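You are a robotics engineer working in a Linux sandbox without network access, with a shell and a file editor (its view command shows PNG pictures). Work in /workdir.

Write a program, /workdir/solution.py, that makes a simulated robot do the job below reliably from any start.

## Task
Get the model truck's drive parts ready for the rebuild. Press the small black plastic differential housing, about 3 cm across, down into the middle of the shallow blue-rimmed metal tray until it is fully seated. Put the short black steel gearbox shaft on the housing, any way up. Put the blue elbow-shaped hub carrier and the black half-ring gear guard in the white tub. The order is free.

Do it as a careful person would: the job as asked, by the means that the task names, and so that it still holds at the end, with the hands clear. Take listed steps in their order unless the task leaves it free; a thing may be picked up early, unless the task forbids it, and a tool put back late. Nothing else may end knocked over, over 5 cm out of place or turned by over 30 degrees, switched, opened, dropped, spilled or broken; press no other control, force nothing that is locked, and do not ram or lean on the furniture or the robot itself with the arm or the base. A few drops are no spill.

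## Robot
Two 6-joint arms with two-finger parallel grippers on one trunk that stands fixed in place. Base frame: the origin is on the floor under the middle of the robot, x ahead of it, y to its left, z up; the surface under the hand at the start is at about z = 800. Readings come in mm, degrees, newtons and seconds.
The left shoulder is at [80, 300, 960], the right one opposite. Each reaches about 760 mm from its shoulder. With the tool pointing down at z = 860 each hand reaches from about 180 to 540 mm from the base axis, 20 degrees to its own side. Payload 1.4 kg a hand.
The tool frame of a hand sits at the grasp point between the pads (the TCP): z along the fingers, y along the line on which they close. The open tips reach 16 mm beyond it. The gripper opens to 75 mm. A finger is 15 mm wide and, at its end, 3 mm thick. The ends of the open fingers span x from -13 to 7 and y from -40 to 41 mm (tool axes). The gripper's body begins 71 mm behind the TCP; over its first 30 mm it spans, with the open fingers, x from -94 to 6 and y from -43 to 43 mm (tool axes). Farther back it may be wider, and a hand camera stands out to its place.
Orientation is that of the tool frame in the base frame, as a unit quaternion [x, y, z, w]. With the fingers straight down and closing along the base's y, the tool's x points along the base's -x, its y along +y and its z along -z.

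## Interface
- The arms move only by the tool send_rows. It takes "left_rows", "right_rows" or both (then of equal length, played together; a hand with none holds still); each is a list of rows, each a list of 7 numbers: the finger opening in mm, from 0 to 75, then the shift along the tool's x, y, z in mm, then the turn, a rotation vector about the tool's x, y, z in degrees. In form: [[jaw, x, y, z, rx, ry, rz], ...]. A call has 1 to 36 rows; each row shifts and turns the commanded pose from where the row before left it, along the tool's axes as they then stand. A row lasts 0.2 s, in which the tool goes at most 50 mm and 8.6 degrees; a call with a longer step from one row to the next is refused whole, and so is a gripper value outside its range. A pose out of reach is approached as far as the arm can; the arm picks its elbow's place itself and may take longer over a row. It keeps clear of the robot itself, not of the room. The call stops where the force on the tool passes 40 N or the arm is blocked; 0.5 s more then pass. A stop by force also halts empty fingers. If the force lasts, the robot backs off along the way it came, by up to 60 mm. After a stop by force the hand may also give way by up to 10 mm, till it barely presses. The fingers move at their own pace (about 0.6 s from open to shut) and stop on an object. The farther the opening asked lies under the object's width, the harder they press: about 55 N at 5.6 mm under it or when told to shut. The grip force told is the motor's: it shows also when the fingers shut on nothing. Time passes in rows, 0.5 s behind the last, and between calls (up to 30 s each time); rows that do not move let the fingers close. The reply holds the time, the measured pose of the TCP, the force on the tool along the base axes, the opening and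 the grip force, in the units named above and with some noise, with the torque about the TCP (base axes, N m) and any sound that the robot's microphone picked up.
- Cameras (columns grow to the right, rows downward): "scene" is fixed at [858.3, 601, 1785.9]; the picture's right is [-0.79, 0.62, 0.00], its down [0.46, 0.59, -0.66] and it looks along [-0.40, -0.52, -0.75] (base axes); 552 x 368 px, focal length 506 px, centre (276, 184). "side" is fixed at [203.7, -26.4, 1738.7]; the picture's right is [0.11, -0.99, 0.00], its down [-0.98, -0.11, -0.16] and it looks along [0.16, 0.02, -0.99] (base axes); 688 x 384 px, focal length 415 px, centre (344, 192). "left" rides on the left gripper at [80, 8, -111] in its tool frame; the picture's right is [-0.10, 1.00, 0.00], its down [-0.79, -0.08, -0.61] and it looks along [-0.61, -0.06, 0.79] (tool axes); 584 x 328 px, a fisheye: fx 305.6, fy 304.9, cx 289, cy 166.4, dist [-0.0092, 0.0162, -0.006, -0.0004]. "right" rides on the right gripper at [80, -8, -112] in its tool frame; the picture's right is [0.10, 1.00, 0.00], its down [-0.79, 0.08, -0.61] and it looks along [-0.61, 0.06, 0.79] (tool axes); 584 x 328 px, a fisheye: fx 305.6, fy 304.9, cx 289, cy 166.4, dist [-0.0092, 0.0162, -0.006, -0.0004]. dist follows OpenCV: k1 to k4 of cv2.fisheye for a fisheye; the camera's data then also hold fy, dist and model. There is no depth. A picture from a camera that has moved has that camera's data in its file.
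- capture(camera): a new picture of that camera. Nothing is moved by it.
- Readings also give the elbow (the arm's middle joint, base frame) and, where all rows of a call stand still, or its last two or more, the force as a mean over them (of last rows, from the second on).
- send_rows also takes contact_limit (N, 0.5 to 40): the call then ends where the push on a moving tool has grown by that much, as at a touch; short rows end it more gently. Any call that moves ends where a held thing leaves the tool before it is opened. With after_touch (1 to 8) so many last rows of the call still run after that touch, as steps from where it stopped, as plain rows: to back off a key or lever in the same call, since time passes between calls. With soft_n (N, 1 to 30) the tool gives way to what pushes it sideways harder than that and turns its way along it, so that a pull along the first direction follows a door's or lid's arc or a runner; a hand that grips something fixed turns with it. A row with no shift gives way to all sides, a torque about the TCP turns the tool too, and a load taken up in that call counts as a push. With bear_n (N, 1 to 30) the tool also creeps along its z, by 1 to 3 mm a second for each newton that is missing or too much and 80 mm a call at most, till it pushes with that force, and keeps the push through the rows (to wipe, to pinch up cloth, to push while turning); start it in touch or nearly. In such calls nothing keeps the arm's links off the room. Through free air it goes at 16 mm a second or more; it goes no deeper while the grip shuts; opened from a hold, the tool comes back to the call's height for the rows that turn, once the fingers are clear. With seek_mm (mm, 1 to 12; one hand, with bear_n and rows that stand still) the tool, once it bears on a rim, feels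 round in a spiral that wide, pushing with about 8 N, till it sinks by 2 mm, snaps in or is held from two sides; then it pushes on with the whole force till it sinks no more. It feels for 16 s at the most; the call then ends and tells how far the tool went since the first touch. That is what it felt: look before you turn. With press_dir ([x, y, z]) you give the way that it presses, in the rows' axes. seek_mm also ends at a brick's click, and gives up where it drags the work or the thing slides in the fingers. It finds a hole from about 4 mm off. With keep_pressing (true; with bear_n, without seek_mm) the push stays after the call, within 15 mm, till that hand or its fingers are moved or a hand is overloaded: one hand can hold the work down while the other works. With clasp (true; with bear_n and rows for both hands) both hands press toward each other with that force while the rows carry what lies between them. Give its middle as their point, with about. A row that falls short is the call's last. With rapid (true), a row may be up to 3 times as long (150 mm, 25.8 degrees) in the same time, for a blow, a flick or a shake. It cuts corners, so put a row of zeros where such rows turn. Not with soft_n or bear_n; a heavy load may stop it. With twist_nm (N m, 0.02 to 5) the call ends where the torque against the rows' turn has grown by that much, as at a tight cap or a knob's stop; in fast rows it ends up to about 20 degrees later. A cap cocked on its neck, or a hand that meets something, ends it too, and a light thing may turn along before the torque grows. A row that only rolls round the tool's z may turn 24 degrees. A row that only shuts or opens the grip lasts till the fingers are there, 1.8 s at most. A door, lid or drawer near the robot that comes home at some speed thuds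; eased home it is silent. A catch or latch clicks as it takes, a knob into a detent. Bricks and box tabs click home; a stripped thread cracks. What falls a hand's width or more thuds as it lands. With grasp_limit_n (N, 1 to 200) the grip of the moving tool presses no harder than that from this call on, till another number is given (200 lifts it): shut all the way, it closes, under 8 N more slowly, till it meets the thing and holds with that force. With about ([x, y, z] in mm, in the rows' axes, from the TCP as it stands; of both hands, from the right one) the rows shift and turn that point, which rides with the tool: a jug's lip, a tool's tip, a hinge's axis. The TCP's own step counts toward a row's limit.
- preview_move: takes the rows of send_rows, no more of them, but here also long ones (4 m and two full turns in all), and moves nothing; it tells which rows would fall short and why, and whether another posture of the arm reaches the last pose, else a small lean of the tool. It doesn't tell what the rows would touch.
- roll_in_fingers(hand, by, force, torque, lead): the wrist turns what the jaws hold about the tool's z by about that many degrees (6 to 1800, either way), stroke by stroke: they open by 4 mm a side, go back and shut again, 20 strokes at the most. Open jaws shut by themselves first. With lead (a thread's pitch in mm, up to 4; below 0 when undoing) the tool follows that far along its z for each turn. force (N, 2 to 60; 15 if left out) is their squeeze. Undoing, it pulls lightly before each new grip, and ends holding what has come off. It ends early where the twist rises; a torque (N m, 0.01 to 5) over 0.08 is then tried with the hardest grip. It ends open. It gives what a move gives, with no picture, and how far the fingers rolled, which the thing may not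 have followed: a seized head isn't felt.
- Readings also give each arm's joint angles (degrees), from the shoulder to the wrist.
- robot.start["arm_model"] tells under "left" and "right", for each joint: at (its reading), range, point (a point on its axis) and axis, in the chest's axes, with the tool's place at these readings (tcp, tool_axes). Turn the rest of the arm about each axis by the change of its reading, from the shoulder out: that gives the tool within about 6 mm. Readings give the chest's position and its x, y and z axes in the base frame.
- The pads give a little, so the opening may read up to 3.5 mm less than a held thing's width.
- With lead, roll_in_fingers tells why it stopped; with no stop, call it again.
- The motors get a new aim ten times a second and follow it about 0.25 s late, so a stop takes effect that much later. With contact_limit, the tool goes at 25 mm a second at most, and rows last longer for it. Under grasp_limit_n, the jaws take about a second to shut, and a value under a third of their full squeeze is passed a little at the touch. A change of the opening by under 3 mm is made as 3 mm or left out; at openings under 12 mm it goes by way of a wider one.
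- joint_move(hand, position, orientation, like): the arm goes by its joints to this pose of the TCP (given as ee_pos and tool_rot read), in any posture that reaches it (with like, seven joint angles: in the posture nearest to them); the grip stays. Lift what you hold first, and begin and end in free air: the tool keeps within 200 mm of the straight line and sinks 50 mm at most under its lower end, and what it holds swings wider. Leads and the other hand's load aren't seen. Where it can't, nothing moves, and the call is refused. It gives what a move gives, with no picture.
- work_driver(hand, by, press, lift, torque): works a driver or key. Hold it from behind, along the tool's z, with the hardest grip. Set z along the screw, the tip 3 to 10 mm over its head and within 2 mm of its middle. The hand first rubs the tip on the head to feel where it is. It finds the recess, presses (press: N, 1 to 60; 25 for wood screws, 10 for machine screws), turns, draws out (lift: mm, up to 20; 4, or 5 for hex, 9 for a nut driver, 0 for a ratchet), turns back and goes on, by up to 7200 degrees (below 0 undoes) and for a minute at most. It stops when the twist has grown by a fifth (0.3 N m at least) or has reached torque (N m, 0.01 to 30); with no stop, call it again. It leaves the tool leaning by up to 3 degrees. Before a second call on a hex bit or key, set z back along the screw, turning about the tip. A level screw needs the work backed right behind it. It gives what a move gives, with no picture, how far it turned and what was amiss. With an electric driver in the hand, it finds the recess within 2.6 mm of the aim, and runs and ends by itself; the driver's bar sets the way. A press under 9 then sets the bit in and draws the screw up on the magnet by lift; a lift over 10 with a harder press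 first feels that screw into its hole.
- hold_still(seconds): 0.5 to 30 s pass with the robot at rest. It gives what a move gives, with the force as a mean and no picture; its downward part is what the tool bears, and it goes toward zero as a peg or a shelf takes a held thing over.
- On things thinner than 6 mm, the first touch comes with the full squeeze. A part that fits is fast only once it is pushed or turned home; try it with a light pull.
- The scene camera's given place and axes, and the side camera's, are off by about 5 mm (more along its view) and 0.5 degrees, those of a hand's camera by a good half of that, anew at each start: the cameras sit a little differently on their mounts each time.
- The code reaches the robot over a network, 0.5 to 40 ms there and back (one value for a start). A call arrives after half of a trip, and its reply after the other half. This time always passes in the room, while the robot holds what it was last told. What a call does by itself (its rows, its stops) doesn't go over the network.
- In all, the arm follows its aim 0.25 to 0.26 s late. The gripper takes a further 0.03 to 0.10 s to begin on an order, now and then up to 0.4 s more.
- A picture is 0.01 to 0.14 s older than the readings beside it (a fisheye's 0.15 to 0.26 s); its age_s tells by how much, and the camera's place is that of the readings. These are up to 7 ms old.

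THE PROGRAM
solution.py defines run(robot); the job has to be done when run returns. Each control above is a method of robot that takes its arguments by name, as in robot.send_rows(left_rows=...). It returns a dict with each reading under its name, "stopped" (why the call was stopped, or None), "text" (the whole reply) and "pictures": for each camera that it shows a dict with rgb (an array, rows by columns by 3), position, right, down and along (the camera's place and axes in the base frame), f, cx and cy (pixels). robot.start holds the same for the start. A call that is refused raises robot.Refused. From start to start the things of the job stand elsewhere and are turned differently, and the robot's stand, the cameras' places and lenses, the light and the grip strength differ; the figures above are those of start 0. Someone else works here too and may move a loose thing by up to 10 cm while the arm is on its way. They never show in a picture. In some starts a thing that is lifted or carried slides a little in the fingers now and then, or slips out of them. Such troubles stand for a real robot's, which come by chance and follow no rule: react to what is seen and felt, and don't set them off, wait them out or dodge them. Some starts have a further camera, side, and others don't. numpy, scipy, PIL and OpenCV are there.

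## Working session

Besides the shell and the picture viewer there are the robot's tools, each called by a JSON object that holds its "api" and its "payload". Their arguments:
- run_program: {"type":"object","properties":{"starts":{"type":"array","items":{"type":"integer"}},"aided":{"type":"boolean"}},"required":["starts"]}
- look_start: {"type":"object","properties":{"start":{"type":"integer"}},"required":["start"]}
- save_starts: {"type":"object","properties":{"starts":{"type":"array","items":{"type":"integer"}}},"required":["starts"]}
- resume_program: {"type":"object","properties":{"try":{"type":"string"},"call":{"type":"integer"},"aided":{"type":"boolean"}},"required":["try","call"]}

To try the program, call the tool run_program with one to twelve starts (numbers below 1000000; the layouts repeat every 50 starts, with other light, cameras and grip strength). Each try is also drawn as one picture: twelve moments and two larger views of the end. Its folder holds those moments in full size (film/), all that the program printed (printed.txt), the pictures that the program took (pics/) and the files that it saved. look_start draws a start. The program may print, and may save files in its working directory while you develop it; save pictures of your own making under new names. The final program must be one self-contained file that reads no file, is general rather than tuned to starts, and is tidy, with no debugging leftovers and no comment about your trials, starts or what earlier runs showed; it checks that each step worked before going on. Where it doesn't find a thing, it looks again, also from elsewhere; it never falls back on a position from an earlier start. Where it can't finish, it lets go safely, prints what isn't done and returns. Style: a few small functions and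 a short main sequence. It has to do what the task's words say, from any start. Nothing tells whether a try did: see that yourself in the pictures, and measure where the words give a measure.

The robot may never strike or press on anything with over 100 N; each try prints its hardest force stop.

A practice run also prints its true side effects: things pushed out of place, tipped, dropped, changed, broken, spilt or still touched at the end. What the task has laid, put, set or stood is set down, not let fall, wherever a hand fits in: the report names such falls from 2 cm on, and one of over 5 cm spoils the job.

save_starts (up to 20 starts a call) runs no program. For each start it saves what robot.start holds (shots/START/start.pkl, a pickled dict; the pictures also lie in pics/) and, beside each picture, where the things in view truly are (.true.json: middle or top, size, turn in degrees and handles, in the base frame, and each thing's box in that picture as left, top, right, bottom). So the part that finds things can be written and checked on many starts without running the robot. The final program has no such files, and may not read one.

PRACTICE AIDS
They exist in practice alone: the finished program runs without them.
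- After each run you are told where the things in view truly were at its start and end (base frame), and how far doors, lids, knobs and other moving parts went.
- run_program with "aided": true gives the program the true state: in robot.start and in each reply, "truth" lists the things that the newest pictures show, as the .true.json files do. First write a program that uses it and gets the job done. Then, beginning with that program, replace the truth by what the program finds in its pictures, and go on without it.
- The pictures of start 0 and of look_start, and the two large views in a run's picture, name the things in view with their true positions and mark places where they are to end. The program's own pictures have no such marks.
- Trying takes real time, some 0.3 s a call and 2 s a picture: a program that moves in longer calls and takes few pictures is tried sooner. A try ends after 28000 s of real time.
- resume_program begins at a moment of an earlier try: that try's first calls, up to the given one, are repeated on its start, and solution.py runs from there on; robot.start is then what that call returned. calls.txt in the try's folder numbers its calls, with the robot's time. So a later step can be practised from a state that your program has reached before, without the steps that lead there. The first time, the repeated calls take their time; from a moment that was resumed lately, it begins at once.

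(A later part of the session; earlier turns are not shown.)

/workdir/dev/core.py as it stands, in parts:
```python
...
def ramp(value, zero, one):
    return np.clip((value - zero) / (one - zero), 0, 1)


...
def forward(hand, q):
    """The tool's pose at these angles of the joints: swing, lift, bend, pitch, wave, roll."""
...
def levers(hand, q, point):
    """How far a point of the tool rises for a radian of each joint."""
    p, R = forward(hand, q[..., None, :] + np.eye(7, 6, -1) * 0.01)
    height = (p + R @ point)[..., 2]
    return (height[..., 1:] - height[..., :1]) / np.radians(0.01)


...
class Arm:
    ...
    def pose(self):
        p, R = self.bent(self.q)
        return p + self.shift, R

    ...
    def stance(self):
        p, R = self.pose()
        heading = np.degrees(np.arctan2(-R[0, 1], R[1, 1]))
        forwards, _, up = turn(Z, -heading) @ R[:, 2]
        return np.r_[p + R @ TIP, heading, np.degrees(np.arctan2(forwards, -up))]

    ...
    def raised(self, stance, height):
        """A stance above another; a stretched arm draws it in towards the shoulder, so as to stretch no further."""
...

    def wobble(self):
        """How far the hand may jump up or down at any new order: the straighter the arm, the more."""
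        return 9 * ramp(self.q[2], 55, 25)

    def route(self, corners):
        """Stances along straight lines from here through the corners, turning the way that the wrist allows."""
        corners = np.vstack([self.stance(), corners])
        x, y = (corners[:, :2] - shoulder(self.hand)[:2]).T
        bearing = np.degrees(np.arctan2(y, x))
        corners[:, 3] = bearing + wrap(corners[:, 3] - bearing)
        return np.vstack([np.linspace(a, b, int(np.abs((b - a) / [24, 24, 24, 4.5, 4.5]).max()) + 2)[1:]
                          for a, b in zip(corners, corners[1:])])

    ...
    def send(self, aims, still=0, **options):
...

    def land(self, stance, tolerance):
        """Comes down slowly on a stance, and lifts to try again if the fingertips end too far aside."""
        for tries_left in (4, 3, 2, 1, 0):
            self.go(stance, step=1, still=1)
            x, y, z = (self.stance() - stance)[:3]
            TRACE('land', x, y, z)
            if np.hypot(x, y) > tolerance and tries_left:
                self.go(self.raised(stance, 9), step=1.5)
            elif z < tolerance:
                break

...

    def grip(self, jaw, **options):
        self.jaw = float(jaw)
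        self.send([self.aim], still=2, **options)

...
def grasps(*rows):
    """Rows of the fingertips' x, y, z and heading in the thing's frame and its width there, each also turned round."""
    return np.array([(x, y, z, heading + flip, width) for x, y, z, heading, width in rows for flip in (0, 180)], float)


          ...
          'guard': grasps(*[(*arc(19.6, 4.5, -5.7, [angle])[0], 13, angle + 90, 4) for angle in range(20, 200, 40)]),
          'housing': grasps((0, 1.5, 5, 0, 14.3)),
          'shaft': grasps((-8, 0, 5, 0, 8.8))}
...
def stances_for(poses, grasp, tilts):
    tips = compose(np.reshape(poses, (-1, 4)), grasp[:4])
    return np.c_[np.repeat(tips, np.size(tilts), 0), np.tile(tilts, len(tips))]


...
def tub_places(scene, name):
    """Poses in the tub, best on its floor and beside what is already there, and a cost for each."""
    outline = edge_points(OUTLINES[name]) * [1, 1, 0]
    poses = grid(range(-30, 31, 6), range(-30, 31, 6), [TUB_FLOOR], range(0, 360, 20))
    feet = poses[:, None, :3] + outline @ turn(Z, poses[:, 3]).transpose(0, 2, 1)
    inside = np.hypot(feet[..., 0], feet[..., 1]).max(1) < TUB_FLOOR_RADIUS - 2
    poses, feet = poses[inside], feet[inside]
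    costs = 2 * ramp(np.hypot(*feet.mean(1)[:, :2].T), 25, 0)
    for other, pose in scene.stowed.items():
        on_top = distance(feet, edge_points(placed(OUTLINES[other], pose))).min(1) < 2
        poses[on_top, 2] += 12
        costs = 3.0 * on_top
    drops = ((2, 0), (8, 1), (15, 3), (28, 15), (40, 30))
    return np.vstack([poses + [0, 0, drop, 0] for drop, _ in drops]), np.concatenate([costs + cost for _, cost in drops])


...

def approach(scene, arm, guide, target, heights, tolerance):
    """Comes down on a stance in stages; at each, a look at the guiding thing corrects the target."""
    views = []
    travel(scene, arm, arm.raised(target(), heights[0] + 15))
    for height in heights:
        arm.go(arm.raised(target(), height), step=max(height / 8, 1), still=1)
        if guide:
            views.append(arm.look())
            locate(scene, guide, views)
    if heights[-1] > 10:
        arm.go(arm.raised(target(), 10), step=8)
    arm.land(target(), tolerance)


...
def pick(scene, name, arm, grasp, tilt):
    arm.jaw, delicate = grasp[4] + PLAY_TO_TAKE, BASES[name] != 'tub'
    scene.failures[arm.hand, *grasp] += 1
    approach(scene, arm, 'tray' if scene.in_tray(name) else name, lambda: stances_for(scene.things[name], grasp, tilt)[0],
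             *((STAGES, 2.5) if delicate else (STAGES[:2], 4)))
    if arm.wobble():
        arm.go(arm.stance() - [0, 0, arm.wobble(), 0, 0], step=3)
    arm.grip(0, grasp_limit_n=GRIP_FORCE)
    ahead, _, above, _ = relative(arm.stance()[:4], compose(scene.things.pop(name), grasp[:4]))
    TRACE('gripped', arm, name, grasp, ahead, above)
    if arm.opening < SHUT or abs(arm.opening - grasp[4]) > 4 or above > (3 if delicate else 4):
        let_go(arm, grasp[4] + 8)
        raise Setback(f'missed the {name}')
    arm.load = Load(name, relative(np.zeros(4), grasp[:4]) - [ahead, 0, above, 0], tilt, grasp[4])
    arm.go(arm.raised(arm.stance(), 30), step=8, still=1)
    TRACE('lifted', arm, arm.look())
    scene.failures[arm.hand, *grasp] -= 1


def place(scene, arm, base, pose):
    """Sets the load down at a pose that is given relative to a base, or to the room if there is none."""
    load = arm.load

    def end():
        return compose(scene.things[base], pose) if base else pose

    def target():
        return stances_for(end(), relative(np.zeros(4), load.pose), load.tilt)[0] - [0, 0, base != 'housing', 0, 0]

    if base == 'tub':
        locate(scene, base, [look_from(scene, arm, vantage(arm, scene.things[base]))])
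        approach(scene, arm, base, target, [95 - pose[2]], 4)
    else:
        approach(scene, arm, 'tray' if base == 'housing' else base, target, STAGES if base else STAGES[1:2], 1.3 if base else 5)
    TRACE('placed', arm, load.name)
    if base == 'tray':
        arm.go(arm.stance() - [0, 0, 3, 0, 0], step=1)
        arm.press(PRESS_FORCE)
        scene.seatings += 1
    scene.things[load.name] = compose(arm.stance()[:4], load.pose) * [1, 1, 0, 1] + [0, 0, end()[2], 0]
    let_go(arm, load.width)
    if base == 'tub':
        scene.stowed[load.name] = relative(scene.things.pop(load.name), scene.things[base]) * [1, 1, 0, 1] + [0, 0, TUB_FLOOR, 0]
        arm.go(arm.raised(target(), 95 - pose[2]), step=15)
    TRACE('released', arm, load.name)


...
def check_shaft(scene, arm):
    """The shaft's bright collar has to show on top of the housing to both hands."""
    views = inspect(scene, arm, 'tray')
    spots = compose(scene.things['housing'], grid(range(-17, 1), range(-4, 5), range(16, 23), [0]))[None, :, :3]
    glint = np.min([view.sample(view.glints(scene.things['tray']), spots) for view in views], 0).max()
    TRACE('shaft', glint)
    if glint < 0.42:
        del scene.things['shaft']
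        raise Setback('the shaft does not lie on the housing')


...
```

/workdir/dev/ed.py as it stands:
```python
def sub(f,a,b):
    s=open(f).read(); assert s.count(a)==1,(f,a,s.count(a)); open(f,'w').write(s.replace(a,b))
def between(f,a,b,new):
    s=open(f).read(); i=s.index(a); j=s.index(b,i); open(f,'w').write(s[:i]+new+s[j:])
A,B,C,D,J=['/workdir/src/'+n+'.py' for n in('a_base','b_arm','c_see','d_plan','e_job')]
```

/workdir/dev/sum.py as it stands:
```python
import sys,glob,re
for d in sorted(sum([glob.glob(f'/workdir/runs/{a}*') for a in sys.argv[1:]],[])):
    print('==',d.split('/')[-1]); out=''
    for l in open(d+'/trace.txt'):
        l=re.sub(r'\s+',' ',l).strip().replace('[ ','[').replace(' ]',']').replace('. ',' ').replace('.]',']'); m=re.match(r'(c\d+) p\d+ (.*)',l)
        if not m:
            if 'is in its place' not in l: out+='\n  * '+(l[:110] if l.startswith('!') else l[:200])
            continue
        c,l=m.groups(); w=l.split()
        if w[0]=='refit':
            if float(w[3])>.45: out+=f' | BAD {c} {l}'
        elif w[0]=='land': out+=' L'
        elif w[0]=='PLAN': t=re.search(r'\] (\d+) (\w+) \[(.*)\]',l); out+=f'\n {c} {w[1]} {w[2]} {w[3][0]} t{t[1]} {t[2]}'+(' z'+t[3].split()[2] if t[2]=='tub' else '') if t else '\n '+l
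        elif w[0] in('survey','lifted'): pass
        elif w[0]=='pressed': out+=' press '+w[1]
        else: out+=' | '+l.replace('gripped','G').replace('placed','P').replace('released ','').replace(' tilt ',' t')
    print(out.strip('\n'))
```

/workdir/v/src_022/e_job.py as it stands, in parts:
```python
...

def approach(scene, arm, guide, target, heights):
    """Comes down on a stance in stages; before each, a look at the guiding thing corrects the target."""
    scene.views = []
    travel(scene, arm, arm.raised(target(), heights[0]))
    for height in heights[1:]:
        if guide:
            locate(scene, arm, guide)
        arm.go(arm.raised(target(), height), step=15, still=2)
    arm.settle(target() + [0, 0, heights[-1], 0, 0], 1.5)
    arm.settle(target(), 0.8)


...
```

{"api": "run_program", "payload": {"starts": [2,9,8,5,11,12,13,14], "aided": true}}

```text
start 2: the program ran to its end; ended at 391 s after 179 calls; force stops 0; side effects: none; picture: runs/035_start2/film.png
truly, at the start (base frame, mm): differential housing middle [356.0, 207.0, 806.0], turned 151.0 degrees; blue parts tray top [489.0, 49.0, 802.0], turned 144.0 degrees; gearbox shaft middle [249.0, -86.0, 805.0], turned 48.0 degrees; blue hub carrier middle [219.0, 28.0, 808.0], turned 137.0 degrees; screw tub middle [492.0, -93.0, 834.0], turned 52.0 degrees; gear guard middle [567.0, 177.0, 810.0], turned 97.0 degrees; 8 mm socket screw middle [515.0, 324.0, 804.0], turned -90.0 degrees; swollen battery pack middle [525.0, -300.0, 815.0], turned -85.0 degrees; wire offcut middle [530.0, 265.0, 804.0], turned -90.0 degrees; front right wheel hub middle [517.0, 409.0, 854.0], turned to 0.0 degrees (shut 0.0, open 360.0); outer pack socket middle [576.0, 308.0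, 806.0], turned -16.0 degrees; wire offcut middle [570.0, 246.0, 804.0], turned -90.0 degrees; black battery lead middle [593.0, 386.0, 852.0]; red battery lead middle [599.0, 384.0, 853.0]; slanted shim middle [625.0, 360.0, 804.0], turned -108.0 degrees; wide wedge shim middle [631.0, 343.0, 804.0], turned -90.0 degrees
truly, at the end (base frame, mm): differential housing middle [491.0, 49.0, 808.0], turned -90.0 degrees; blue parts tray top [489.0, 50.0, 802.0], turned 144.0 degrees; gearbox shaft middle [488.0, 46.0, 819.0], turned 108.0 degrees; blue hub carrier middle [427.0, -128.0, 816.0], turned -97.0 degrees; screw tub middle [425.0, -99.0, 834.0], turned 51.0 degrees; gear guard middle [431.0, -81.0, 813.0], turned 46.0 degrees; front right wheel hub middle [517.0, 409.0, 854.0], turned to 0.0 degrees (shut 0.0, open 360.0); 8 mm socket screw middle [515.0, 324.0, 804.0], turned -90.0 degrees; swollen battery pack middle [525.0, -300.0, 815.0], turned -85.0 degrees; wire offcut middle [530.0, 265.0, 804.0], turned -90.0 degrees; black battery lead middle [593.0, 386.0, 852.0]; red battery lead middle [599.0, 384.0, 853.0]; outer pack socket middle [576.0, 308.0, 806.0], turned -16.0 degrees; wire offcut middle [570.0, 246.0, 804.0], turned -90.0 degrees; slanted shim middle [625.0, 360.0, 804.0], turned -108.0 degrees; wide wedge shim middle [631.0, 343.0, 804.0], turned -90.0 degrees
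truly, parts that move: front right wheel hub turns from 0 (shut) to 360 (open) degrees: 0 at the start, 0 to 0 on the way, 0 at the end; steering wheel turns from -35 (shut) to 35 (open) degrees: -0 at the start, -0 to -0 on the way, -0 at the end; transmitter power switch slides from 0 (shut) to 8 (open) mm: 0 at the start, 0 to 0 on the way, 0 at the end; throttle trigger slides from 0 (shut) to 12 (open) mm: -0 at the start, -0 to -0 on the way, -0 at the end

start 9: the program ran to its end; ended at 368 s after 183 calls; force stops 0; side effects: blue hub carrier was let fall 2 cm into its place; picture: runs/035_start9/film.png
truly, at the start (base frame, mm): differential housing middle [409.0, 58.0, 806.0], turned 49.0 degrees; blue parts tray top [624.0, 33.0, 802.0], turned 58.0 degrees; gearbox shaft middle [421.0, -85.0, 805.0], turned -177.0 degrees; blue hub carrier middle [286.0, -82.0, 808.0], turned -21.0 degrees; screw tub middle [521.0, -105.0, 834.0], turned -91.0 degrees; gear guard middle [517.0, 50.0, 810.0], turned -84.0 degrees; 8 mm socket screw middle [565.0, 324.0, 804.0], turned -90.0 degrees; swollen battery pack middle [575.0, -300.0, 815.0], turned -85.0 degrees; front right wheel hub middle [567.0, 409.0, 854.0], turned to 0.0 degrees (shut 0.0, open 360.0); wire offcut middle [580.0, 265.0, 804.0], turned -90.0 degrees; outer pack socket middle [626.0, 308.0, 806.0], turned -16.0 degrees; wire offcut middle [620.0, 246.0, 804.0], turned -90.0 degrees; black battery lead middle [643.0, 386.0, 852.0]; red battery lead middle [649.0, 384.0, 853.0]; slanted shim middle [675.0, 360.0, 804.0], turned -108.0 degrees; wide wedge shim middle [681.0, 343.0, 804.0], turned -90.0 degrees
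truly, at the end (base frame, mm): differential housing middle [630.0, 28.0, 808.0], turned 15.0 degrees; blue parts tray top [629.0, 31.0, 802.0], turned 57.0 degrees; gearbox shaft middle [635.0, 26.0, 819.0], turned -143.0 degrees; blue hub carrier middle [592.0, -146.0, 812.0], turned 28.0 degrees; screw tub middle [599.0, -152.0, 834.0], turned -93.0 degrees; gear guard middle [620.0, -144.0, 813.0], turned -87.0 degrees; front right wheel hub middle [567.0, 409.0, 854.0], turned to 0.0 degrees (shut 0.0, open 360.0); swollen battery pack middle [575.0, -300.0, 815.0], turned -85.0 degrees; wire offcut middle [580.0, 265.0, 804.0], turned -90.0 degrees; black battery lead middle [643.0, 386.0, 852.0]; red battery lead middle [649.0, 384.0, 853.0]; outer pack socket middle [626.0, 308.0, 806.0], turned -16.0 degrees; wire offcut middle [620.0, 246.0, 804.0], turned -90.0 degrees; slanted shim middle [675.0, 360.0, 804.0], turned -108.0 degrees; wide wedge shim middle [681.0, 343.0, 804.0], turned -90.0 degrees; open tin of tip tinner middle [695.0, -315.0, 805.0], turned -90.0 degrees
truly, parts that move: front right wheel hub turns from 0 (shut) to 360 (open) degrees: 0 at the start, 0 to 0 on the way, 0 at the end; steering wheel turns from -35 (shut) to 35 (open) degrees: -0 at the start, -0 to -0 on the way, -0 at the end; transmitter power switch slides from 0 (shut) to 8 (open) mm: 0 at the start, 0 to 0 on the way, 0 at the end; outer battery door turns from 0 (shut) to 90 (open) degrees: 90 at the start, 90 to 90 on the way, 90 at the end; throttle trigger slides from 0 (shut) to 12 (open) mm: -0 at the start, -0 to -0 on the way, -0 at the end

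start 8: the program ran to its end; ended at 400 s after 203 calls; force stops 0; side effects: none; picture: runs/035_start8/film.png
truly, at the start (base frame, mm): differential housing middle [386.0, -59.0, 806.0], turned 5.0 degrees; blue parts tray top [585.0, 5.0, 802.0], turned 64.0 degrees; gearbox shaft middle [462.0, -2.0, 805.0], turned 61.0 degrees; blue hub carrier middle [330.0, -97.0, 808.0], turned 67.0 degrees; screw tub middle [498.0, -156.0, 834.0], turned 160.0 degrees; gear guard middle [483.0, 116.0, 810.0], turned 26.0 degrees; front right wheel hub middle [517.0, 359.0, 854.0], turned to 0.0 degrees (shut 0.0, open 360.0); 8 mm socket screw middle [515.0, 274.0, 804.0], turned -90.0 degrees; swollen battery pack middle [525.0, -350.0, 815.0], turned -85.0 degrees; wire offcut middle [530.0, 215.0, 804.0], turned -90.0 degrees; outer pack socket middle [576.0, 258.0, 806.0], turned -16.0 degrees; black battery lead middle [593.0, 336.0, 852.0]; red battery lead middle [599.0, 334.0, 853.0]; wire offcut middle [512.0, 461.0, 804.0], turned -90.0 degrees; wire offcut middle [570.0, 196.0, 804.0], turned -90.0 degrees; black power lead middle [594.0, 434.0, 873.0]
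truly, at the end (base frame, mm): differential housing middle [589.0, 4.0, 808.0], turned 27.0 degrees; blue parts tray top [586.0, 6.0, 802.0], turned 64.0 degrees; gearbox shaft middle [590.0, 5.0, 820.0], turned -132.0 degrees; blue hub carrier middle [481.0, -161.0, 818.0], turned 85.0 degrees; screw tub middle [499.0, -157.0, 834.0], turned 161.0 degrees; gear guard middle [522.0, -164.0, 813.0], turned -48.0 degrees; front right wheel hub middle [517.0, 359.0, 854.0], turned to 0.0 degrees (shut 0.0, open 360.0); swollen battery pack middle [525.0, -350.0, 815.0], turned -85.0 degrees; red power lead middle [599.0, 427.0, 877.0]; black battery lead middle [593.0, 336.0, 852.0]; outer battery door middle [566.0, 507.0, 818.0], turned to 90.0 degrees (shut 0.0, open 90.0); red battery lead middle [599.0, 334.0, 853.0]; red power lead middle [607.0, 456.0, 884.0]; black power lead middle [603.0, 466.0, 876.0]; blue motor lead middle [596.0, 497.0, 877.0]; wire offcut middle [530.0, 215.0, 804.0], turned -90.0 degrees
truly, parts that move: front right wheel hub turns from 0 (shut) to 360 (open) degrees: 0 at the start, 0 to 0 on the way, 0 at the end; steering wheel turns from -35 (shut) to 35 (open) degrees: -0 at the start, -0 to -0 on the way, -0 at the end; outer battery door turns from 0 (shut) to 90 (open) degrees: 90 at the start, 90 to 90 on the way, 90 at the end; transmitter power switch slides from 0 (shut) to 8 (open) mm: 0 at the start, 0 to 0 on the way, 0 at the end; throttle trigger slides from 0 (shut) to 12 (open) mm: -0 at the start, -0 to -0 on the way, -0 at the end; front outer door latch turns from 0 (shut) to 90 (open) degrees: 0 at the start, 0 to 0 on the way, 0 at the end

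start 5: the program ran to its end; ended at 445 s after 224 calls; force stops 0; side effects: none; picture: runs/035_start5/film.png
truly, at the start (base frame, mm): differential housing middle [327.0, 98.0, 806.0], turned -144.0 degrees; blue parts tray top [515.0, 116.0, 802.0], turned -118.0 degrees; gearbox shaft middle [403.0, -125.0, 805.0], turned 116.0 degrees; blue hub carrier middle [356.0, -72.0, 808.0], turned -84.0 degrees; screw tub middle [570.0, -98.0, 834.0], turned 95.0 degrees; gear guard middle [600.0, 102.0, 810.0], turned -97.0 degrees; swollen battery pack middle [575.0, -250.0, 815.0], turned -85.0 degrees; 8 mm socket screw middle [565.0, 374.0, 804.0], turned -90.0 degrees; wire offcut middle [580.0, 315.0, 804.0], turned -90.0 degrees; blue parts tray middle [519.0, 116.0, 806.0], turned -98.0 degrees; wire offcut middle [620.0, 296.0, 804.0], turned -90.0 degrees; outer pack socket middle [626.0, 358.0, 806.0], turned -16.0 degrees; black battery lead middle [643.0, 436.0, 852.0]; red battery lead middle [649.0, 434.0, 853.0]; slanted shim middle [675.0, 410.0, 804.0], turned -108.0 degrees; wide wedge shim middle [681.0, 393.0, 804.0], turned -90.0 degrees
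truly, at the end (base frame, mm): differential housing middle [515.0, 116.0, 808.0], turned -163.0 degrees; blue parts tray top [516.0, 116.0, 802.0], turned -118.0 degrees; gearbox shaft middle [510.0, 117.0, 819.0], turned 39.0 degrees; blue hub carrier middle [555.0, -108.0, 812.0], turned -157.0 degrees; screw tub middle [570.0, -98.0, 834.0], turned 95.0 degrees; gear guard middle [593.0, -111.0, 813.0], turned -85.0 degrees; 8 mm socket screw middle [565.0, 374.0, 804.0], turned -90.0 degrees; wire offcut middle [580.0, 315.0, 804.0], turned -90.0 degrees; swollen battery pack middle [575.0, -250.0, 815.0], turned -85.0 degrees; outer pack socket middle [626.0, 358.0, 806.0], turned -16.0 degrees; black battery lead middle [643.0, 436.0, 852.0]; wire offcut middle [620.0, 296.0, 804.0], turned -90.0 degrees; red battery lead middle [649.0, 434.0, 853.0]; blue parts tray middle [519.0, 116.0, 806.0], turned -98.0 degrees; slanted shim middle [675.0, 410.0, 804.0], turned -108.0 degrees; wide wedge shim middle [681.0, 393.0, 804.0], turned -90.0 degrees
truly, parts that move: front right wheel hub turns from 0 (shut) to 360 (open) degrees: 0 at the start, 0 to 0 on the way, 0 at the end; steering wheel turns from -35 (shut) to 35 (open) degrees: -0 at the start, -0 to -0 on the way, -0 at the end; transmitter power switch slides from 0 (shut) to 8 (open) mm: 0 at the start, 0 to 0 on the way, 0 at the end; throttle trigger slides from 0 (shut) to 12 (open) mm: -0 at the start, -0 to -0 on the way, -0 at the end; outer battery door turns from 0 (shut) to 90 (open) degrees: 90 at the start, 90 to 90 on the way, 90 at the end

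start 11: the program ran to its end; ended at 421 s after 201 calls; force stops 0; side effects: none; picture: runs/035_start11/film.png
truly, at the start (base frame, mm): differential housing middle [265.0, 22.0, 806.0], turned -23.0 degrees; blue parts tray top [561.0, -36.0, 802.0], turned -161.0 degrees; gearbox shaft middle [336.0, 2.0, 805.0], turned 88.0 degrees; blue hub carrier middle [387.0, -29.0, 808.0], turned -65.0 degrees; screw tub middle [509.0, -191.0, 834.0], turned 2.0 degrees; gear guard middle [514.0, 86.0, 810.0], turned 103.0 degrees; front right wheel hub middle [517.0, 359.0, 854.0], turned to 0.0 degrees (shut 0.0, open 360.0); 8 mm socket screw middle [515.0, 274.0, 804.0], turned -90.0 degrees; swollen battery pack middle [525.0, -350.0, 815.0], turned -85.0 degrees; wire offcut middle [530.0, 215.0, 804.0], turned -90.0 degrees; outer pack socket middle [576.0, 258.0, 806.0], turned -16.0 degrees; black battery lead middle [593.0, 336.0, 852.0]; red battery lead middle [599.0, 334.0, 853.0]; wire offcut middle [570.0, 196.0, 804.0], turned -90.0 degrees; wire offcut middle [512.0, 461.0, 804.0], turned -90.0 degrees; black power lead middle [594.0, 434.0, 873.0]
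truly, at the end (base frame, mm): differential housing middle [563.0, -37.0, 808.0], turned -155.0 degrees; blue parts tray top [561.0, -36.0, 802.0], turned -161.0 degrees; gearbox shaft middle [558.0, -36.0, 819.0], turned 50.0 degrees; blue hub carrier middle [501.0, -212.0, 812.0], turned -16.0 degrees; screw tub middle [509.0, -191.0, 834.0], turned 2.0 degrees; gear guard middle [520.0, -175.0, 813.0], turned 95.0 degrees; front right wheel hub middle [517.0, 359.0, 854.0], turned to 0.0 degrees (shut 0.0, open 360.0); swollen battery pack middle [525.0, -350.0, 815.0], turned -85.0 degrees; black power lead middle [594.0, 434.0, 873.0]; red power lead middle [599.0, 427.0, 877.0]; black battery lead middle [593.0, 336.0, 852.0]; outer battery door middle [566.0, 507.0, 818.0], turned to 90.0 degrees (shut 0.0, open 90.0); red battery lead middle [599.0, 334.0, 853.0]; red power lead middle [607.0, 456.0, 884.0]; black power lead middle [603.0, 466.0, 876.0]; blue motor lead middle [596.0, 497.0, 877.0]
truly, parts that move: front right wheel hub turns from 0 (shut) to 360 (open) degrees: 0 at the start, 0 to 0 on the way, 0 at the end; steering wheel turns from -35 (shut) to 35 (open) degrees: -0 at the start, -0 to -0 on the way, -0 at the end; transmitter power switch slides from 0 (shut) to 8 (open) mm: 0 at the start, 0 to 0 on the way, 0 at the end; outer battery door turns from 0 (shut) to 90 (open) degrees: 90 at the start, 90 to 90 on the way, 90 at the end; throttle trigger slides from 0 (shut) to 12 (open) mm: -0 at the start, -0 to -0 on the way, -0 at the end; front outer door latch turns from 0 (shut) to 90 (open) degrees: 0 at the start, 0 to 0 on the way, 0 at the end

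start 12: the program ran to its end; ended at 406 s after 192 calls; force stops 0; side effects: none; picture: runs/035_start12/film.png
truly, at the start (base frame, mm): differential housing middle [442.0, 211.0, 806.0], turned -131.0 degrees; blue parts tray top [556.0, 55.0, 802.0], turned -179.0 degrees; gearbox shaft middle [330.0, 13.0, 805.0], turned 83.0 degrees; blue hub carrier middle [285.0, 69.0, 808.0], turned -124.0 degrees; screw tub middle [533.0, -123.0, 834.0], turned -90.0 degrees; gear guard middle [608.0, 136.0, 810.0], turned -51.0 degrees; 8 mm socket screw middle [565.0, 324.0, 804.0], turned -90.0 degrees; swollen battery pack middle [575.0, -300.0, 815.0], turned -85.0 degrees; front right wheel hub middle [567.0, 409.0, 854.0], turned to 0.0 degrees (shut 0.0, open 360.0); wire offcut middle [580.0, 265.0, 804.0], turned -90.0 degrees; outer pack socket middle [626.0, 308.0, 806.0], turned -16.0 degrees; wire offcut middle [620.0, 246.0, 804.0], turned -90.0 degrees; black battery lead middle [643.0, 386.0, 852.0]; red battery lead middle [649.0, 384.0, 853.0]; wire offcut middle [562.0, 511.0, 804.0], turned -90.0 degrees; slanted shim middle [675.0, 360.0, 804.0], turned -108.0 degrees
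truly, at the end (base frame, mm): differential housing middle [556.0, 55.0, 808.0], turned 148.0 degrees; blue parts tray top [556.0, 55.0, 802.0], turned -179.0 degrees; gearbox shaft middle [553.0, 58.0, 819.0], turned -7.0 degrees; blue hub carrier middle [512.0, -110.0, 812.0], turned 152.0 degrees; screw tub middle [533.0, -123.0, 834.0], turned -90.0 degrees; gear guard middle [551.0, -136.0, 813.0], turned -83.0 degrees; front right wheel hub middle [567.0, 409.0, 854.0], turned to 0.0 degrees (shut 0.0, open 360.0); 8 mm socket screw middle [565.0, 324.0, 804.0], turned -90.0 degrees; swollen battery pack middle [575.0, -300.0, 815.0], turned -85.0 degrees; wire offcut middle [580.0, 265.0, 804.0], turned -90.0 degrees; black battery lead middle [643.0, 386.0, 852.0]; red battery lead middle [649.0, 384.0, 853.0]; black power lead middle [644.0, 484.0, 873.0]; outer pack socket middle [626.0, 308.0, 806.0], turned -16.0 degrees; red power lead middle [649.0, 477.0, 877.0]; front outer door latch middle [642.0, 497.0, 869.0], turned to 0.0 degrees (shut 0.0, open 90.0)
truly, parts that move: front right wheel hub turns from 0 (shut) to 360 (open) degrees: 0 at the start, 0 to 0 on the way, 0 at the end; steering wheel turns from -35 (shut) to 35 (open) degrees: -0 at the start, -0 to -0 on the way, -0 at the end; transmitter power switch slides from 0 (shut) to 8 (open) mm: 0 at the start, 0 to 0 on the way, 0 at the end; front outer door latch turns from 0 (shut) to 90 (open) degrees: 0 at the start, 0 to 0 on the way, 0 at the end; outer battery door turns from 0 (shut) to 90 (open) degrees: 90 at the start, 90 to 90 on the way, 90 at the end; throttle trigger slides from 0 (shut) to 12 (open) mm: -0 at the start, -0 to -0 on the way, -0 at the end

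start 13: the program ran to its end; ended at 545 s after 261 calls; force stops 0; side effects: none; picture: runs/035_start13/film.png
truly, at the start (base frame, mm): differential housing middle [440.0, 26.0, 806.0], turned -27.0 degrees; blue parts tray top [662.0, -75.0, 802.0], turned -176.0 degrees; gearbox shaft middle [517.0, 16.0, 805.0], turned -80.0 degrees; blue hub carrier middle [417.0, -43.0, 808.0], turned 160.0 degrees; screw tub middle [580.0, -200.0, 834.0], turned -90.0 degrees; gear guard middle [585.0, 125.0, 810.0], turned 67.0 degrees; front right wheel hub middle [617.0, 359.0, 854.0], turned to 0.0 degrees (shut 0.0, open 360.0); swollen battery pack middle [625.0, -350.0, 815.0], turned -85.0 degrees; wire offcut middle [630.0, 215.0, 804.0], turned -90.0 degrees; outer pack socket middle [676.0, 258.0, 806.0], turned -16.0 degrees; black battery lead middle [693.0, 336.0, 852.0]; wire offcut middle [670.0, 196.0, 804.0], turned -90.0 degrees; red battery lead middle [699.0, 334.0, 853.0]; 12 mm socket screw middle [612.0, 517.0, 804.0], turned -90.0 degrees; black power lead middle [694.0, 434.0, 873.0]; red power lead middle [699.0, 427.0, 877.0]
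truly, at the end (base frame, mm): differential housing middle [674.0, -74.0, 808.0], turned -130.0 degrees; blue parts tray top [669.0, -73.0, 802.0], turned -175.0 degrees; gearbox shaft middle [668.0, -75.0, 819.0], turned 67.0 degrees; blue hub carrier middle [548.0, -200.0, 812.0], turned 169.0 degrees; screw tub middle [572.0, -203.0, 834.0], turned -88.0 degrees; gear guard middle [587.0, -215.0, 813.0], turned -87.0 degrees; swollen battery pack middle [625.0, -350.0, 815.0], turned -85.0 degrees; wire offcut middle [630.0, 215.0, 804.0], turned -90.0 degrees; black power lead middle [694.0, 434.0, 873.0]; front outer door latch middle [692.0, 447.0, 869.0], turned to 0.0 degrees (shut 0.0, open 90.0); outer battery door middle [666.0, 507.0, 818.0], turned to 90.0 degrees (shut 0.0, open 90.0); red power lead middle [699.0, 427.0, 877.0]; black battery lead middle [693.0, 336.0, 852.0]; parts list middle [609.0, 620.0, 803.0], its own corners [[577.0, 651.0, 802.0], [574.0, 593.0, 802.0], [641.0, 589.0, 802.0], [644.0, 647.0, 802.0]], 100% lying open; red battery lead middle [699.0, 334.0, 853.0]; blue motor lead middle [696.0, 497.0, 877.0]
truly, parts that move: front right wheel hub turns from 0 (shut) to 360 (open) degrees: 0 at the start, 0 to 0 on the way, 0 at the end; front outer door latch turns from 0 (shut) to 90 (open) degrees: 0 at the start, 0 to 0 on the way, 0 at the end; steering wheel turns from -35 (shut) to 35 (open) degrees: -0 at the start, -0 to -0 on the way, -0 at the end; outer battery door turns from 0 (shut) to 90 (open) degrees: 90 at the start, 90 to 90 on the way, 90 at the end; transmitter power switch slides from 0 (shut) to 8 (open) mm: 0 at the start, 0 to 0 on the way, 0 at the end; throttle trigger slides from 0 (shut) to 12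 (open) mm: -0 at the start, -0 to -0 on the way, -0 at the end

start 14: the program ran to its end; ended at 491 s after 232 calls; force stops 0; side effects: none; picture: runs/035_start14/film.png
truly, at the start (base frame, mm): differential housing middle [394.0, 20.0, 806.0], turned 1.0 degrees; blue parts tray top [556.0, -88.0, 802.0], turned -102.0 degrees; gearbox shaft middle [389.0, -216.0, 805.0], turned -87.0 degrees; blue hub carrier middle [334.0, -6.0, 808.0], turned 84.0 degrees; screw tub middle [530.0, -200.0, 834.0], turned -90.0 degrees; gear guard middle [616.0, 40.0, 810.0], turned 82.0 degrees; front right wheel hub middle [567.0, 359.0, 854.0], turned to 0.0 degrees (shut 0.0, open 360.0); 8 mm socket screw middle [565.0, 274.0, 804.0], turned -90.0 degrees; swollen battery pack middle [575.0, -350.0, 815.0], turned -85.0 degrees; wire offcut middle [580.0, 215.0, 804.0], turned -90.0 degrees; outer pack socket middle [626.0, 258.0, 806.0], turned -16.0 degrees; black battery lead middle [643.0, 336.0, 852.0]; red battery lead middle [649.0, 334.0, 853.0]; wire offcut middle [620.0, 196.0, 804.0], turned -90.0 degrees; black power lead middle [644.0, 434.0, 873.0]; red power lead middle [649.0, 427.0, 877.0]
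truly, at the end (base frame, mm): differential housing middle [559.0, -88.0, 808.0], turned -136.0 degrees; blue parts tray top [556.0, -88.0, 802.0], turned -101.0 degrees; gearbox shaft middle [554.0, -88.0, 819.0], turned 63.0 degrees; blue hub carrier middle [541.0, -185.0, 812.0], turned 63.0 degrees; screw tub middle [530.0, -200.0, 834.0], turned -90.0 degrees; gear guard middle [509.0, -190.0, 813.0], turned 100.0 degrees; front right wheel hub middle [567.0, 359.0, 854.0], turned to 0.0 degrees (shut 0.0, open 360.0); swollen battery pack middle [575.0, -350.0, 815.0], turned -85.0 degrees; wire offcut middle [580.0, 215.0, 804.0], turned -90.0 degrees; black battery lead middle [643.0, 336.0, 852.0]; outer battery door middle [616.0, 507.0, 818.0], turned to 90.0 degrees (shut 0.0, open 90.0); red battery lead middle [649.0, 334.0, 853.0]; yellow motor lead middle [645.0, 512.0, 886.0]; parts list middle [559.0, 620.0, 803.0], its own corners [[527.0, 651.0, 802.0], [524.0, 593.0, 802.0], [591.0, 589.0, 802.0], [594.0, 647.0, 802.0]], 100% lying open; outer pack socket middle [626.0, 258.0, 806.0], turned -16.0 degrees; wire offcut middle [620.0, 196.0, 804.0], turned -90.0 degrees
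truly, parts that move: front right wheel hub turns from 0 (shut) to 360 (open) degrees: 0 at the start, 0 to 0 on the way, 0 at the end; steering wheel turns from -35 (shut) to 35 (open) degrees: -0 at the start, -0 to -0 on the way, -0 at the end; outer battery door turns from 0 (shut) to 90 (open) degrees: 90 at the start, 90 to 90 on the way, 90 at the end; rear outer door latch turns from 0 (shut) to 90 (open) degrees: 0 at the start, 0 to 0 on the way, 0 at the end; transmitter power switch slides from 0 (shut) to 8 (open) mm: 0 at the start, 0 to 0 on the way, 0 at the end; throttle trigger slides from 0 (shut) to 12 (open) mm: -0 at the start, -0 to -0 on the way, -0 at the end; front outer door latch turns from 0 (shut) to 90 (open) degrees: 0 at the start, 0 to 0 on the way, 0 at the end
```

```bash
cd /workdir && cp -r src v/src_035; python dev/sum.py 035
```

```text
== 035_start11
 c50 guard 2.8 r t34 tub z6 L | G b38 2.7 [5.8 -0.4] [6.1 -1.9 0.1 -3] t0
 c61 guard 1.7 r t34 tub z6 L | P b88 2.7 [5.9 -0.4 1.2 -3.7] t1 | guard rel [11.6 15.6 4 93] t0.0 | in tub guard 2888.034
 c77 carrier 3.2 r t10 tub z12 L | G b67 25.5 [-1.7 -2.7] [2.2 -0.2 -0.3 0] t0
 c88 carrier 4.1 r t10 tub z12 L | P b62 25.5 [1.7 0.1 1.1 -0.2] t0 | carrier rel [-8.7 -20.7 4 -18] t0.0 | in tub carrier 809.2374
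 c104 housing 5.5 r t34 tray L | G b104 13.9 [1.2 0.2] [-0.3 -0.7 -3.6 1.3] t3
 c118 housing 4.8 r t34 tray L L | P b38 13.9 [2.7 -0.3 -0 1.4] t4 press 11 | housing rel [-1.6 1.6 2 -38] t0.0
 c141 shaft 15.5 l t0 None L | G b76 8.8 [-0.1 -0.2] [0.4 0.5 0.6 2.2] t0
 c154 shaft 15.3 l t0 None L | P b72 8.8 [0.6 -0.2 1.1 1.6] t0 | shaft rel [192.3 5.4 -2 -114] t0.0
 c160 shaft 12.0 r t27 housing L | G b91 8.8 [-0.1 1] [0.9 -0.8 0 -0.8] t1
 c174 shaft 9.1 r t27 housing L L L L L | P b29 8.8 [0.3 -0.2 1.7 -0.7] t1 | shaft rel [5.1 0 10 -172] t5.0 | glint 0.68
  * calls 201 pics 65 t 420.8 real 652
== 035_start12
 c50 guard 5.3 l t27 None L | G b40 5.2 [2.5 -4.2] [3.9 0.1 0.4 -6.6] t0
 c62 guard 4.5 l t27 None L | P b77 5.2 [3.7 1.7 -2.2 -6.1] t0 | guard rel [-102 -107 0 24] t0.0
 c68 guard 0.9 r t20 tub z6 L | G b76 4.0 [0.4 -1.1] [2.2 0.5 -1 0.6] t0
 c79 guard 0.6 r t20 tub z6 L | P b54 4.0 [1.8 0.2 0.5 0.9] t1 | guard rel [13 18 4 7] t0.0 | in tub guard 2782.5647
 c96 carrier 4.2 r t10 tub z12 L | G b69 30.4 [-1.6 -2.7] [1.2 -1.3 -0.1 -0.5] t0
 c107 carrier 3.8 r t10 tub z12 L | P b43 29.8 [-3.8 0.5 0.1 1.7] t4 | carrier rel [-13 -21 4 -118] t0.0 | in tub carrier 636.0625
 c123 housing 2.8 l t27 tray L | G b104 14.0 [-0.7 -0] [1.4 -0.8 0.5 2] t3
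 c136 housing 2.0 l t27 tray L | P b31 14.0 [1.1 0.8 1.6 0.9] t3 press 13 | housing rel [0 0 2 -78] t0.0
 c157 shaft 13.9 l t20 housing L | G b88 8.6 [-0.3 0.6] [0.7 0.4 -0.2 -0.1] t0
 c171 shaft 10.6 l t20 housing L L | P b22 8.4 [-0.1 0.7 2.2 -0.2] t1 | shaft rel [3.7 1.5 11 -172] t4.0 | glint 0.67
  * calls 192 pics 63 t 406.5 real 652
== 035_start13
 | search shaft 0.25 [514.4 17.7 800 580] err [-3 2.3 -0 2] t0
 c50 guard 5.2 l t27 None L | G b51 4.2 [0.2 -1.3] [3 0.5 0.1 1.6] t1
 c62 guard 4.5 l t27 None L L | P b97 4.2 [2.5 0.3 -3.7 0.8] t1 | guard rel [-195 -238 0 91] t0.0
 c69 guard 0.9 r t20 tub z6 L | G b95 5.2 [-0.5 0] [-1.2 -0.5 -1.6 7.2] t1
 c80 guard 0.6 r t20 tub z6 L | P b46 5.2 [0.7 0.1 2.5 6.5] t1 | guard rel [14 13 4 3] t0.0 | in tub guard 1417.262
 c97 carrier 3.4 r t10 tub z12 L | G b71 30.1 [-0.1 -2.7] [2.3 -0.8 0.3 1.2] t0
 c108 carrier 3.7 r t10 tub z12 L L L | P b35 30.1 [-0.2 -1.5 -2.4 1.7] t22 | carrier rel [-3.8 -23.9 4 -103] t0.0 | in tub carrier 304.2109
 c126 housing 8.1 r t40 tray L | G b65 14.7 [0.9 0.2] [0.5 -1.2 -1.1 1.2] t2
 c140 housing 6.4 r t40 tray L L | P b26 14.7 [2.9 -3.2 2.3 2.2] t2 press 7 | housing rel [-4.9 1.3 2 -9] t0.0
 c163 housing 22.0 r t40 tray L L | G b31 14.3 [6 -1.8] [5.8 -2 1.1 2.3] t1
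 c179 housing 7.3 r t40 tray L L L L L | P b25 14.3 [4.9 -2.2 0.6 2] t2 press 7 | housing rel [-4.9 1.4 2 0] t0.0
 c205 shaft 19.1 l t27 None L | G b30 8.8 [0.5 0.8] [-0.5 -1.1 0.1 0.6] t1
 c219 shaft 17.5 l t27 None L | P b90 8.8 [-0.7 0.8 -1.6 0.1] t1 | shaft rel [306.1 -101.1 -2 -95] t0.0
 c225 shaft 13.9 r t40 housing L | G b106 8.4 [0.8 1.5] [0 -1 0.1 0.1] t1
 c239 shaft 9.3 r t40 housing L L | P b36 8.4 [1.6 -1.1 2.9 -0.1] t1 | shaft rel [6.1 -0.3 10 -180] t6.0 | glint 0.56
  * calls 261 pics 79 t 544.7 real 853
== 035_start14
 c50 guard 6.4 l t34 None L | G b32 5.9 [5.2 -4.3] [5 1.6 -0.2 -5.6] t0
 c62 guard 4.9 l t34 None L L | P b83 5.9 [7.1 1.6 -3.9 -5] t1 | guard rel [-113 -142 0 160] t0.0
 c69 guard 1.0 r t10 tub z6 L | G b83 2.9 [-0.8 -0.8] [1.9 -0.2 -0.1 -3.8] t1
 c80 guard 0.8 r t10 tub z6 L | P b46 2.9 [2.6 -0.3 1.4 -3.3] t0 | guard rel [-10 -21 4 -169] t0.0 | in tub guard 758.1245
 c97 carrier 2.9 r t27 tub z6 L | G b96 30.4 [-0.8 -1.1] [-1.9 -1.2 0.6 3] t0
 c108 carrier 2.2 r t27 tub z6 L | P b61 30.4 [0.6 -0.6 2.8 3.1] t1 | carrier rel [-15 11 4 153] t0.0 | in tub carrier 810.21173
 c124 housing 3.5 r t27 tray | BAD c130 refit housing s 1.31 err [45 -63 -1.1 -1.2] tilt 0
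  * the housing is not where it was | search housing 0.08 [349.1 83.8 800 318.1] err [0.1 1.8 0 2.1] t0
 c135 housing 4.2 r t27 tray L | G b46 14.7 [0.1 -0.8] [0.8 -0.5 -2.8 -0.5] t0
 c149 housing 1.6 r t27 tray L L L L L | P b49 14.5 [4.2 -0.3 -0.2 -0.7] t1 press 11 | housing rel [-0.6 2.9 2 -80] t0.0
 c176 shaft 14.9 r t10 None L | G b93 8.4 [0.2 -0.5] [1.5 -0.9 -0.1 0.8] t0
 c190 shaft 14.7 r t10 None L | P b69 8.4 [1.2 0.1 -1 0.1] t0 | shaft rel [178.8 -63.5 -2 -59] t0.0
 c196 shaft 10.9 r t20 housing L | G b71 8.6 [0.3 0.3] [-0.8 -0.3 -0.2 -0.5] t0
 c210 shaft 9.6 r t20 housing L L L | P b36 8.4 [1.4 1 1.2 -0.2] t2 | shaft rel [5 -0.7 11 -178] t5.0 | glint 0.61
  * calls 232 pics 72 t 491.1 real 748
== 035_start2
 | search tub 0.30 None | search guard 0.22 [562.9 177.9 800 95.7] err [-4.1 0.9 -0 -1.3] t0 | search tub 0.30 None | search tub 0.30 None | search tub 0.10 [426.1 -100.5 800 -16.6] err [1.1 -0.5 0 0] t0
 c59 guard 1.4 l t20 tub z6 L | G b44 3.8 [-0 -4.2] [3.7 -1.5 -0.4 -0.9] t0
 c70 guard 1.1 l t20 tub z6 L | P b41 3.8 [2.6 1.2 -3.1 -1.1] t2 | guard rel [18.7 7 4 -5] t0.0 | in tub guard 5624.795
 c86 carrier 6.2 r t0 tub z12 L | G b97 30.2 [-0.8 -2.2] [0.5 1.9 -0.7 -0.5] t0
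 c96 carrier 4.1 r t0 tub z18 L | P b69 30.0 [-0.5 -0.9 1.6 0.4] t1 | carrier rel [-21.3 -19.8 0 -148] t20.0 | in tub carrier 1896.8418
 c112 housing 2.7 l t20 tray L | G b114 13.8 [0.4 -0.4] [2 1.1 -0.9 1.4] t1
 c125 housing 2.6 l t20 tray L | P b46 13.8 [2 -1.1 0 1.1] t0 press 17 | housing rel [-2.2 -0.4 2 81] t0.0
 c146 shaft 10.2 l t10 housing L | G b72 8.8 [0.3 2.1] [0.4 1.6 -0.6 1] t0
 c160 shaft 6.6 l t10 housing L | P b39 8.5 [-0.5 -0.7 3.1 0.2] t1 | shaft rel [4.3 -0.7 11 -179] t4.0 | glint 0.59
  * calls 179 pics 64 t 390.5 real 644
== 035_start5
 c50 guard 5.7 l t27 None | BAD c56 refit guard s 1.34 err [-58 -23.5 -0.8 -8] tilt 0
  * the guard is not where it was | search guard 0.08 [654.1 126.7 800 629.2] err [-2.9 0.7 0 -0.8] t0
 c61 guard 7.4 l t40 None L | G b34 6.2 [1.8 -4.5] [2.3 -0.6 -0.3 -13] t1
 c72 guard 5.7 l t40 None L | P b92 6.2 [1.4 0 -4 -14] t1 | guard rel [109.4 138 0 -155] t0.0
 c78 guard 1.4 r t27 tub z6 L | G b82 4.2 [0.2 0.1] [1.4 0.5 -1.2 1.6] t0
 c89 guard 0.8 r t27 tub z6 L | P b40 3.9 [1 1.2 1.6 0.7] t1 | guard rel [-15 -21.8 4 -180] t0.0 | in tub guard 2051.1191
 c106 carrier 4.5 r t20 tub z12 L | G b95 30.4 [0.6 -1.2] [0.1 -0.9 0.6 -0.3] t0
 c117 carrier 4.4 r t20 tub z12 L | P b39 29.6 [-3.4 -0.7 2.1 1.4] t2 | carrier rel [-8.7 15.8 4 108] t0.0 | in tub carrier 416.5088
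 c133 housing 2.1 l t10 tray L | G b100 14.3 [-0.8 -1.2] [1.6 -0.2 -2.1 -0.1] t0
 c146 housing 1.7 l t10 tray L L L L L | P b42 13.5 [-0.5 -0.4 -0.2 -1.9] t2 press 19 | housing rel [1.4 -0.4 2 -90] t0.0
 c171 shaft 12.4 r t10 None L | G b88 8.6 [-0.3 -1.2] [1.6 0.6 -0.6 0.3] t0
 c184 shaft 12.3 r t10 None L | P b69 8.6 [2 0 -1.6 -0.1] t0 | shaft rel [63.8 163.3 -2 -152] t0.0
 c190 shaft 9.1 l t10 housing L | G b69 8.6 [-0.3 -0.4] [1.1 0.9 -0.7 -0.4] t0
 c204 shaft 9.6 l t10 housing L | P b48 8.6 [0.6 1.2 1.5 0.3] t0 | shaft rel [4.9 0.7 10 -175] t5.0 | glint 0.56
  * calls 224 pics 72 t 444.9 real 680
== 035_start8
 c50 guard 2.8 r t34 tub z6 L | G b33 5.8 [3.7 -3.8] [2.1 -0.4 -1.4 -4.1] t0
 c61 guard 1.7 r t34 tub z6 L | P b83 5.6 [5.9 0.4 -2.8 -3.7] t3 | guard rel [-24 -1.3 4 151] t0.0 | in tub guard 2538.5457
 c77 carrier 4.8 r t10 tub z18 L | G b100 25.8 [-0.3 -1.4] [1.1 -0.2 0.1 0.2] t0
 c88 carrier 4.6 r t10 tub z18 L L L L L | P b57 25.3 [-0.1 -0.7 -0.4 2.5] t5 | carrier rel [15.7 9.6 4 -76] t21.0 | in tub carrier 899.1526
 c108 housing 3.1 l t34 tray L | G b87 14.4 [2.3 2.1] [1.9 1.5 -2.7 1.3] t4
 c121 housing 2.2 l t34 tray L L L L L | P b34 13.4 [1.5 3.7 -2.5 -2.3] t15 press 7 | housing rel [-0.5 -3.6 2 -82] t0.0
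 c149 shaft 17.5 r t20 None L | G b53 8.5 [-0.3 0.2] [2.6 0.6 0.3 -0] t0
 c163 shaft 17.0 r t20 None L | P b84 8.5 [0.6 -1.4 -1.1 0.3] t1 | shaft rel [-214.5 -73.7 -2 93] t0.0
 c169 shaft 13.7 l t40 housing L | G b91 8.5 [1.2 2.3] [-3.2 1.3 -1 2.4] t1
 c183 shaft 8.0 l t40 housing L | P b41 8.5 [-1.2 2.5 2.6 0.8] t1 | shaft rel [0.7 0.5 13 -176] t0.0 | glint 0.60
  * calls 203 pics 65 t 399.9 real 658
== 035_start9
 c50 guard 2.1 r t27 tub z6 L | G b47 4.5 [3.4 0.7] [7.6 -1.7 -0.5 3.6] t1
 c61 guard 1.3 r t27 tub z6 | BAD c63 refit tub s 0.65 err [-24.2 40.5 0 0] tilt 0
  * the tub is not where it was | search tub 0.14 [595.7 -154.7 800 4.8] err [-0.3 -0.7 -0 0] t0
 c67 guard 1.4 r t27 tub z6 L | P b44 4.5 [7.3 -1.7 -0.9 3.1] t2 | guard rel [-12.1 20.4 4 -2] t0.0 | in tub guard 1272.8845
 c83 carrier 6.5 r t20 tub z18 L | G b112 30.8 [1.5 -1.7] [-0.2 0.2 0.5 1.9] t0
 c94 carrier 5.7 r t20 tub z24 L | P b33 30.8 [-1.5 0.8 3 2.1] t1 | carrier rel [-5.6 -7.3 4 121] t0.0 | in tub carrier 590.6957
 c110 housing 3.2 l t34 tray L | G b101 13.6 [-0.2 0.6] [2.2 -0.5 -0.9 1.4] t4
 c123 housing 2.1 l t34 tray L L L L L | P b35 12.6 [0.6 0.6 -2.7 1.2] t12 press 7 | housing rel [-2 -2.5 2 -87] t0.0
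 c150 shaft 13.7 l t40 housing L | G b84 8.8 [-0.7 -0.3] [2.1 0.7 0.3 -0.4] t0
 c164 shaft 12.1 l t40 housing L | P b39 8.8 [-0.6 -0.6 0.8 0.6] t0 | shaft rel [5.4 0 10 -175] t5.0 | glint 0.49
  * calls 183 pics 63 t 367.9 real 599
```

```bash
cd /workdir/dev && python - <<'E'
from ed import *
between(B,"    def wobble(self):","    def route(","")
between(B,"    def land(self","    def grip(",'''    def land(self, stance, aside, above):
        """Comes down slowly on a stance, and tries again if the fingertips end too far aside or above."""
        for tries_left in (4, 3, 2, 1, 0):
            self.go(stance, step=1, still=1)
            x, y, z = (self.stance() - stance)[:3]
            TRACE('land', x, y, z)
            if np.hypot(x, y) > aside and tries_left:
                self.go(self.raised(stance, 9), step=1.5)
            elif z < above:
                break

    def lean(self, force):
        """Pushes straight down with the fingertips, as near to the force as the joints' springs allow. Gives the aims on the way."""
        give = -np.degrees(levers(self.hand, self.q + self.offset, TIP) * force / STIFFNESS)
        aims = self.aim + np.linspace(0, 1, 4 + int(force / 2))[:, None] * give
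        p = forward(self.hand, aims)[0]
        allowed = ((np.linalg.norm(p - p[0], axis=1) < 75) & (np.abs(aims - self.aim).max(1) < 14)
                   & (aims > LOW - 3).all(1) & (aims < HIGH + 3).all(1))
        aims = aims[:max(np.cumprod(allowed).sum(), 1)]
        self.send(aims, still=3)
        return aims

    def steady(self):
        """A nearly straight arm jumps up or down at each new order, so it rests its fingertips lightly on what is under them."""
        if self.q[2] < 50:
            self.lean(1.3 * ramp(self.q[2], 55, 25))

    def press(self, force):
        self.go(self.stance() - [0, 0, 4, 0, 0], step=1)
        aims = self.lean(force)
        TRACE('pressed', self, force * (len(aims) - 1) / (3 + int(force / 2)))
        self.send(aims[::-1])

''')
sub(J,"    if arm.wobble():\n        arm.go(arm.stance() - [0, 0, arm.wobble(), 0, 0], step=3)\n","    arm.steady()\n")
sub(J,"        arm.go(arm.stance() - [0, 0, 3, 0, 0], step=1)\n","")
sub(J,"def approach(scene, arm, guide, target, heights, tolerance):","def approach(scene, arm, guide, target, heights):")
sub(J,"    arm.land(target(), tolerance)\n","")
sub(J,"""lambda: stances_for(scene.things[name], grasp, tilt)[0],
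             *((STAGES, 2.5) if delicate else (STAGES[:2], 4)))
""","""target, STAGES if delicate else STAGES[:2])
    arm.land(target(), *((2.5, 2.5) if delicate else (4, 3)))
""")
sub(J,"    scene.failures[arm.hand, *grasp] += 1\n","""    scene.failures[arm.hand, *grasp] += 1

    def target():
        return stances_for(scene.things[name], grasp, tilt)[0]

""")
sub(J," - [0, 0, base != 'housing', 0, 0]"," + [0, 0, 2 * (base == 'tray'), 0, 0]")
sub(J,"""target, [95 - pose[2]], 4)
""","""target, [95 - pose[2]])
        arm.land(target(), 4, 4)
""")
sub(J,"""STAGES if base else STAGES[1:2], 1.3 if base else 5)
""","""STAGES if base else STAGES[1:2])
        arm.land(target(), 1.3 if base else 6, 1.5 if base == 'housing' else 3)
""")
sub(J,"glint < 0.42","glint < 0.4")
sub(J,"if arm.opening < SHUT or abs(arm.opening - grasp[4]) > 4 or above > (3 if delicate else 4):","if arm.opening < SHUT or above > 3 + 2 * (not delicate) or delicate and abs(arm.opening - grasp[4]) > 4:")
sub(J,"tilt, grasp[4])\n","tilt, max(arm.opening, grasp[4]))\n")
sub(D,"poses[on_top, 2] += 12","poses[on_top, 2] += 6")
sub(D,"grasps((0, 1.5, 5, 0, 14.3))","grasps((0, 1.5, 4.5, 0, 14.3))")
E
python -c "import wrap"
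```

```text
(no output)
```

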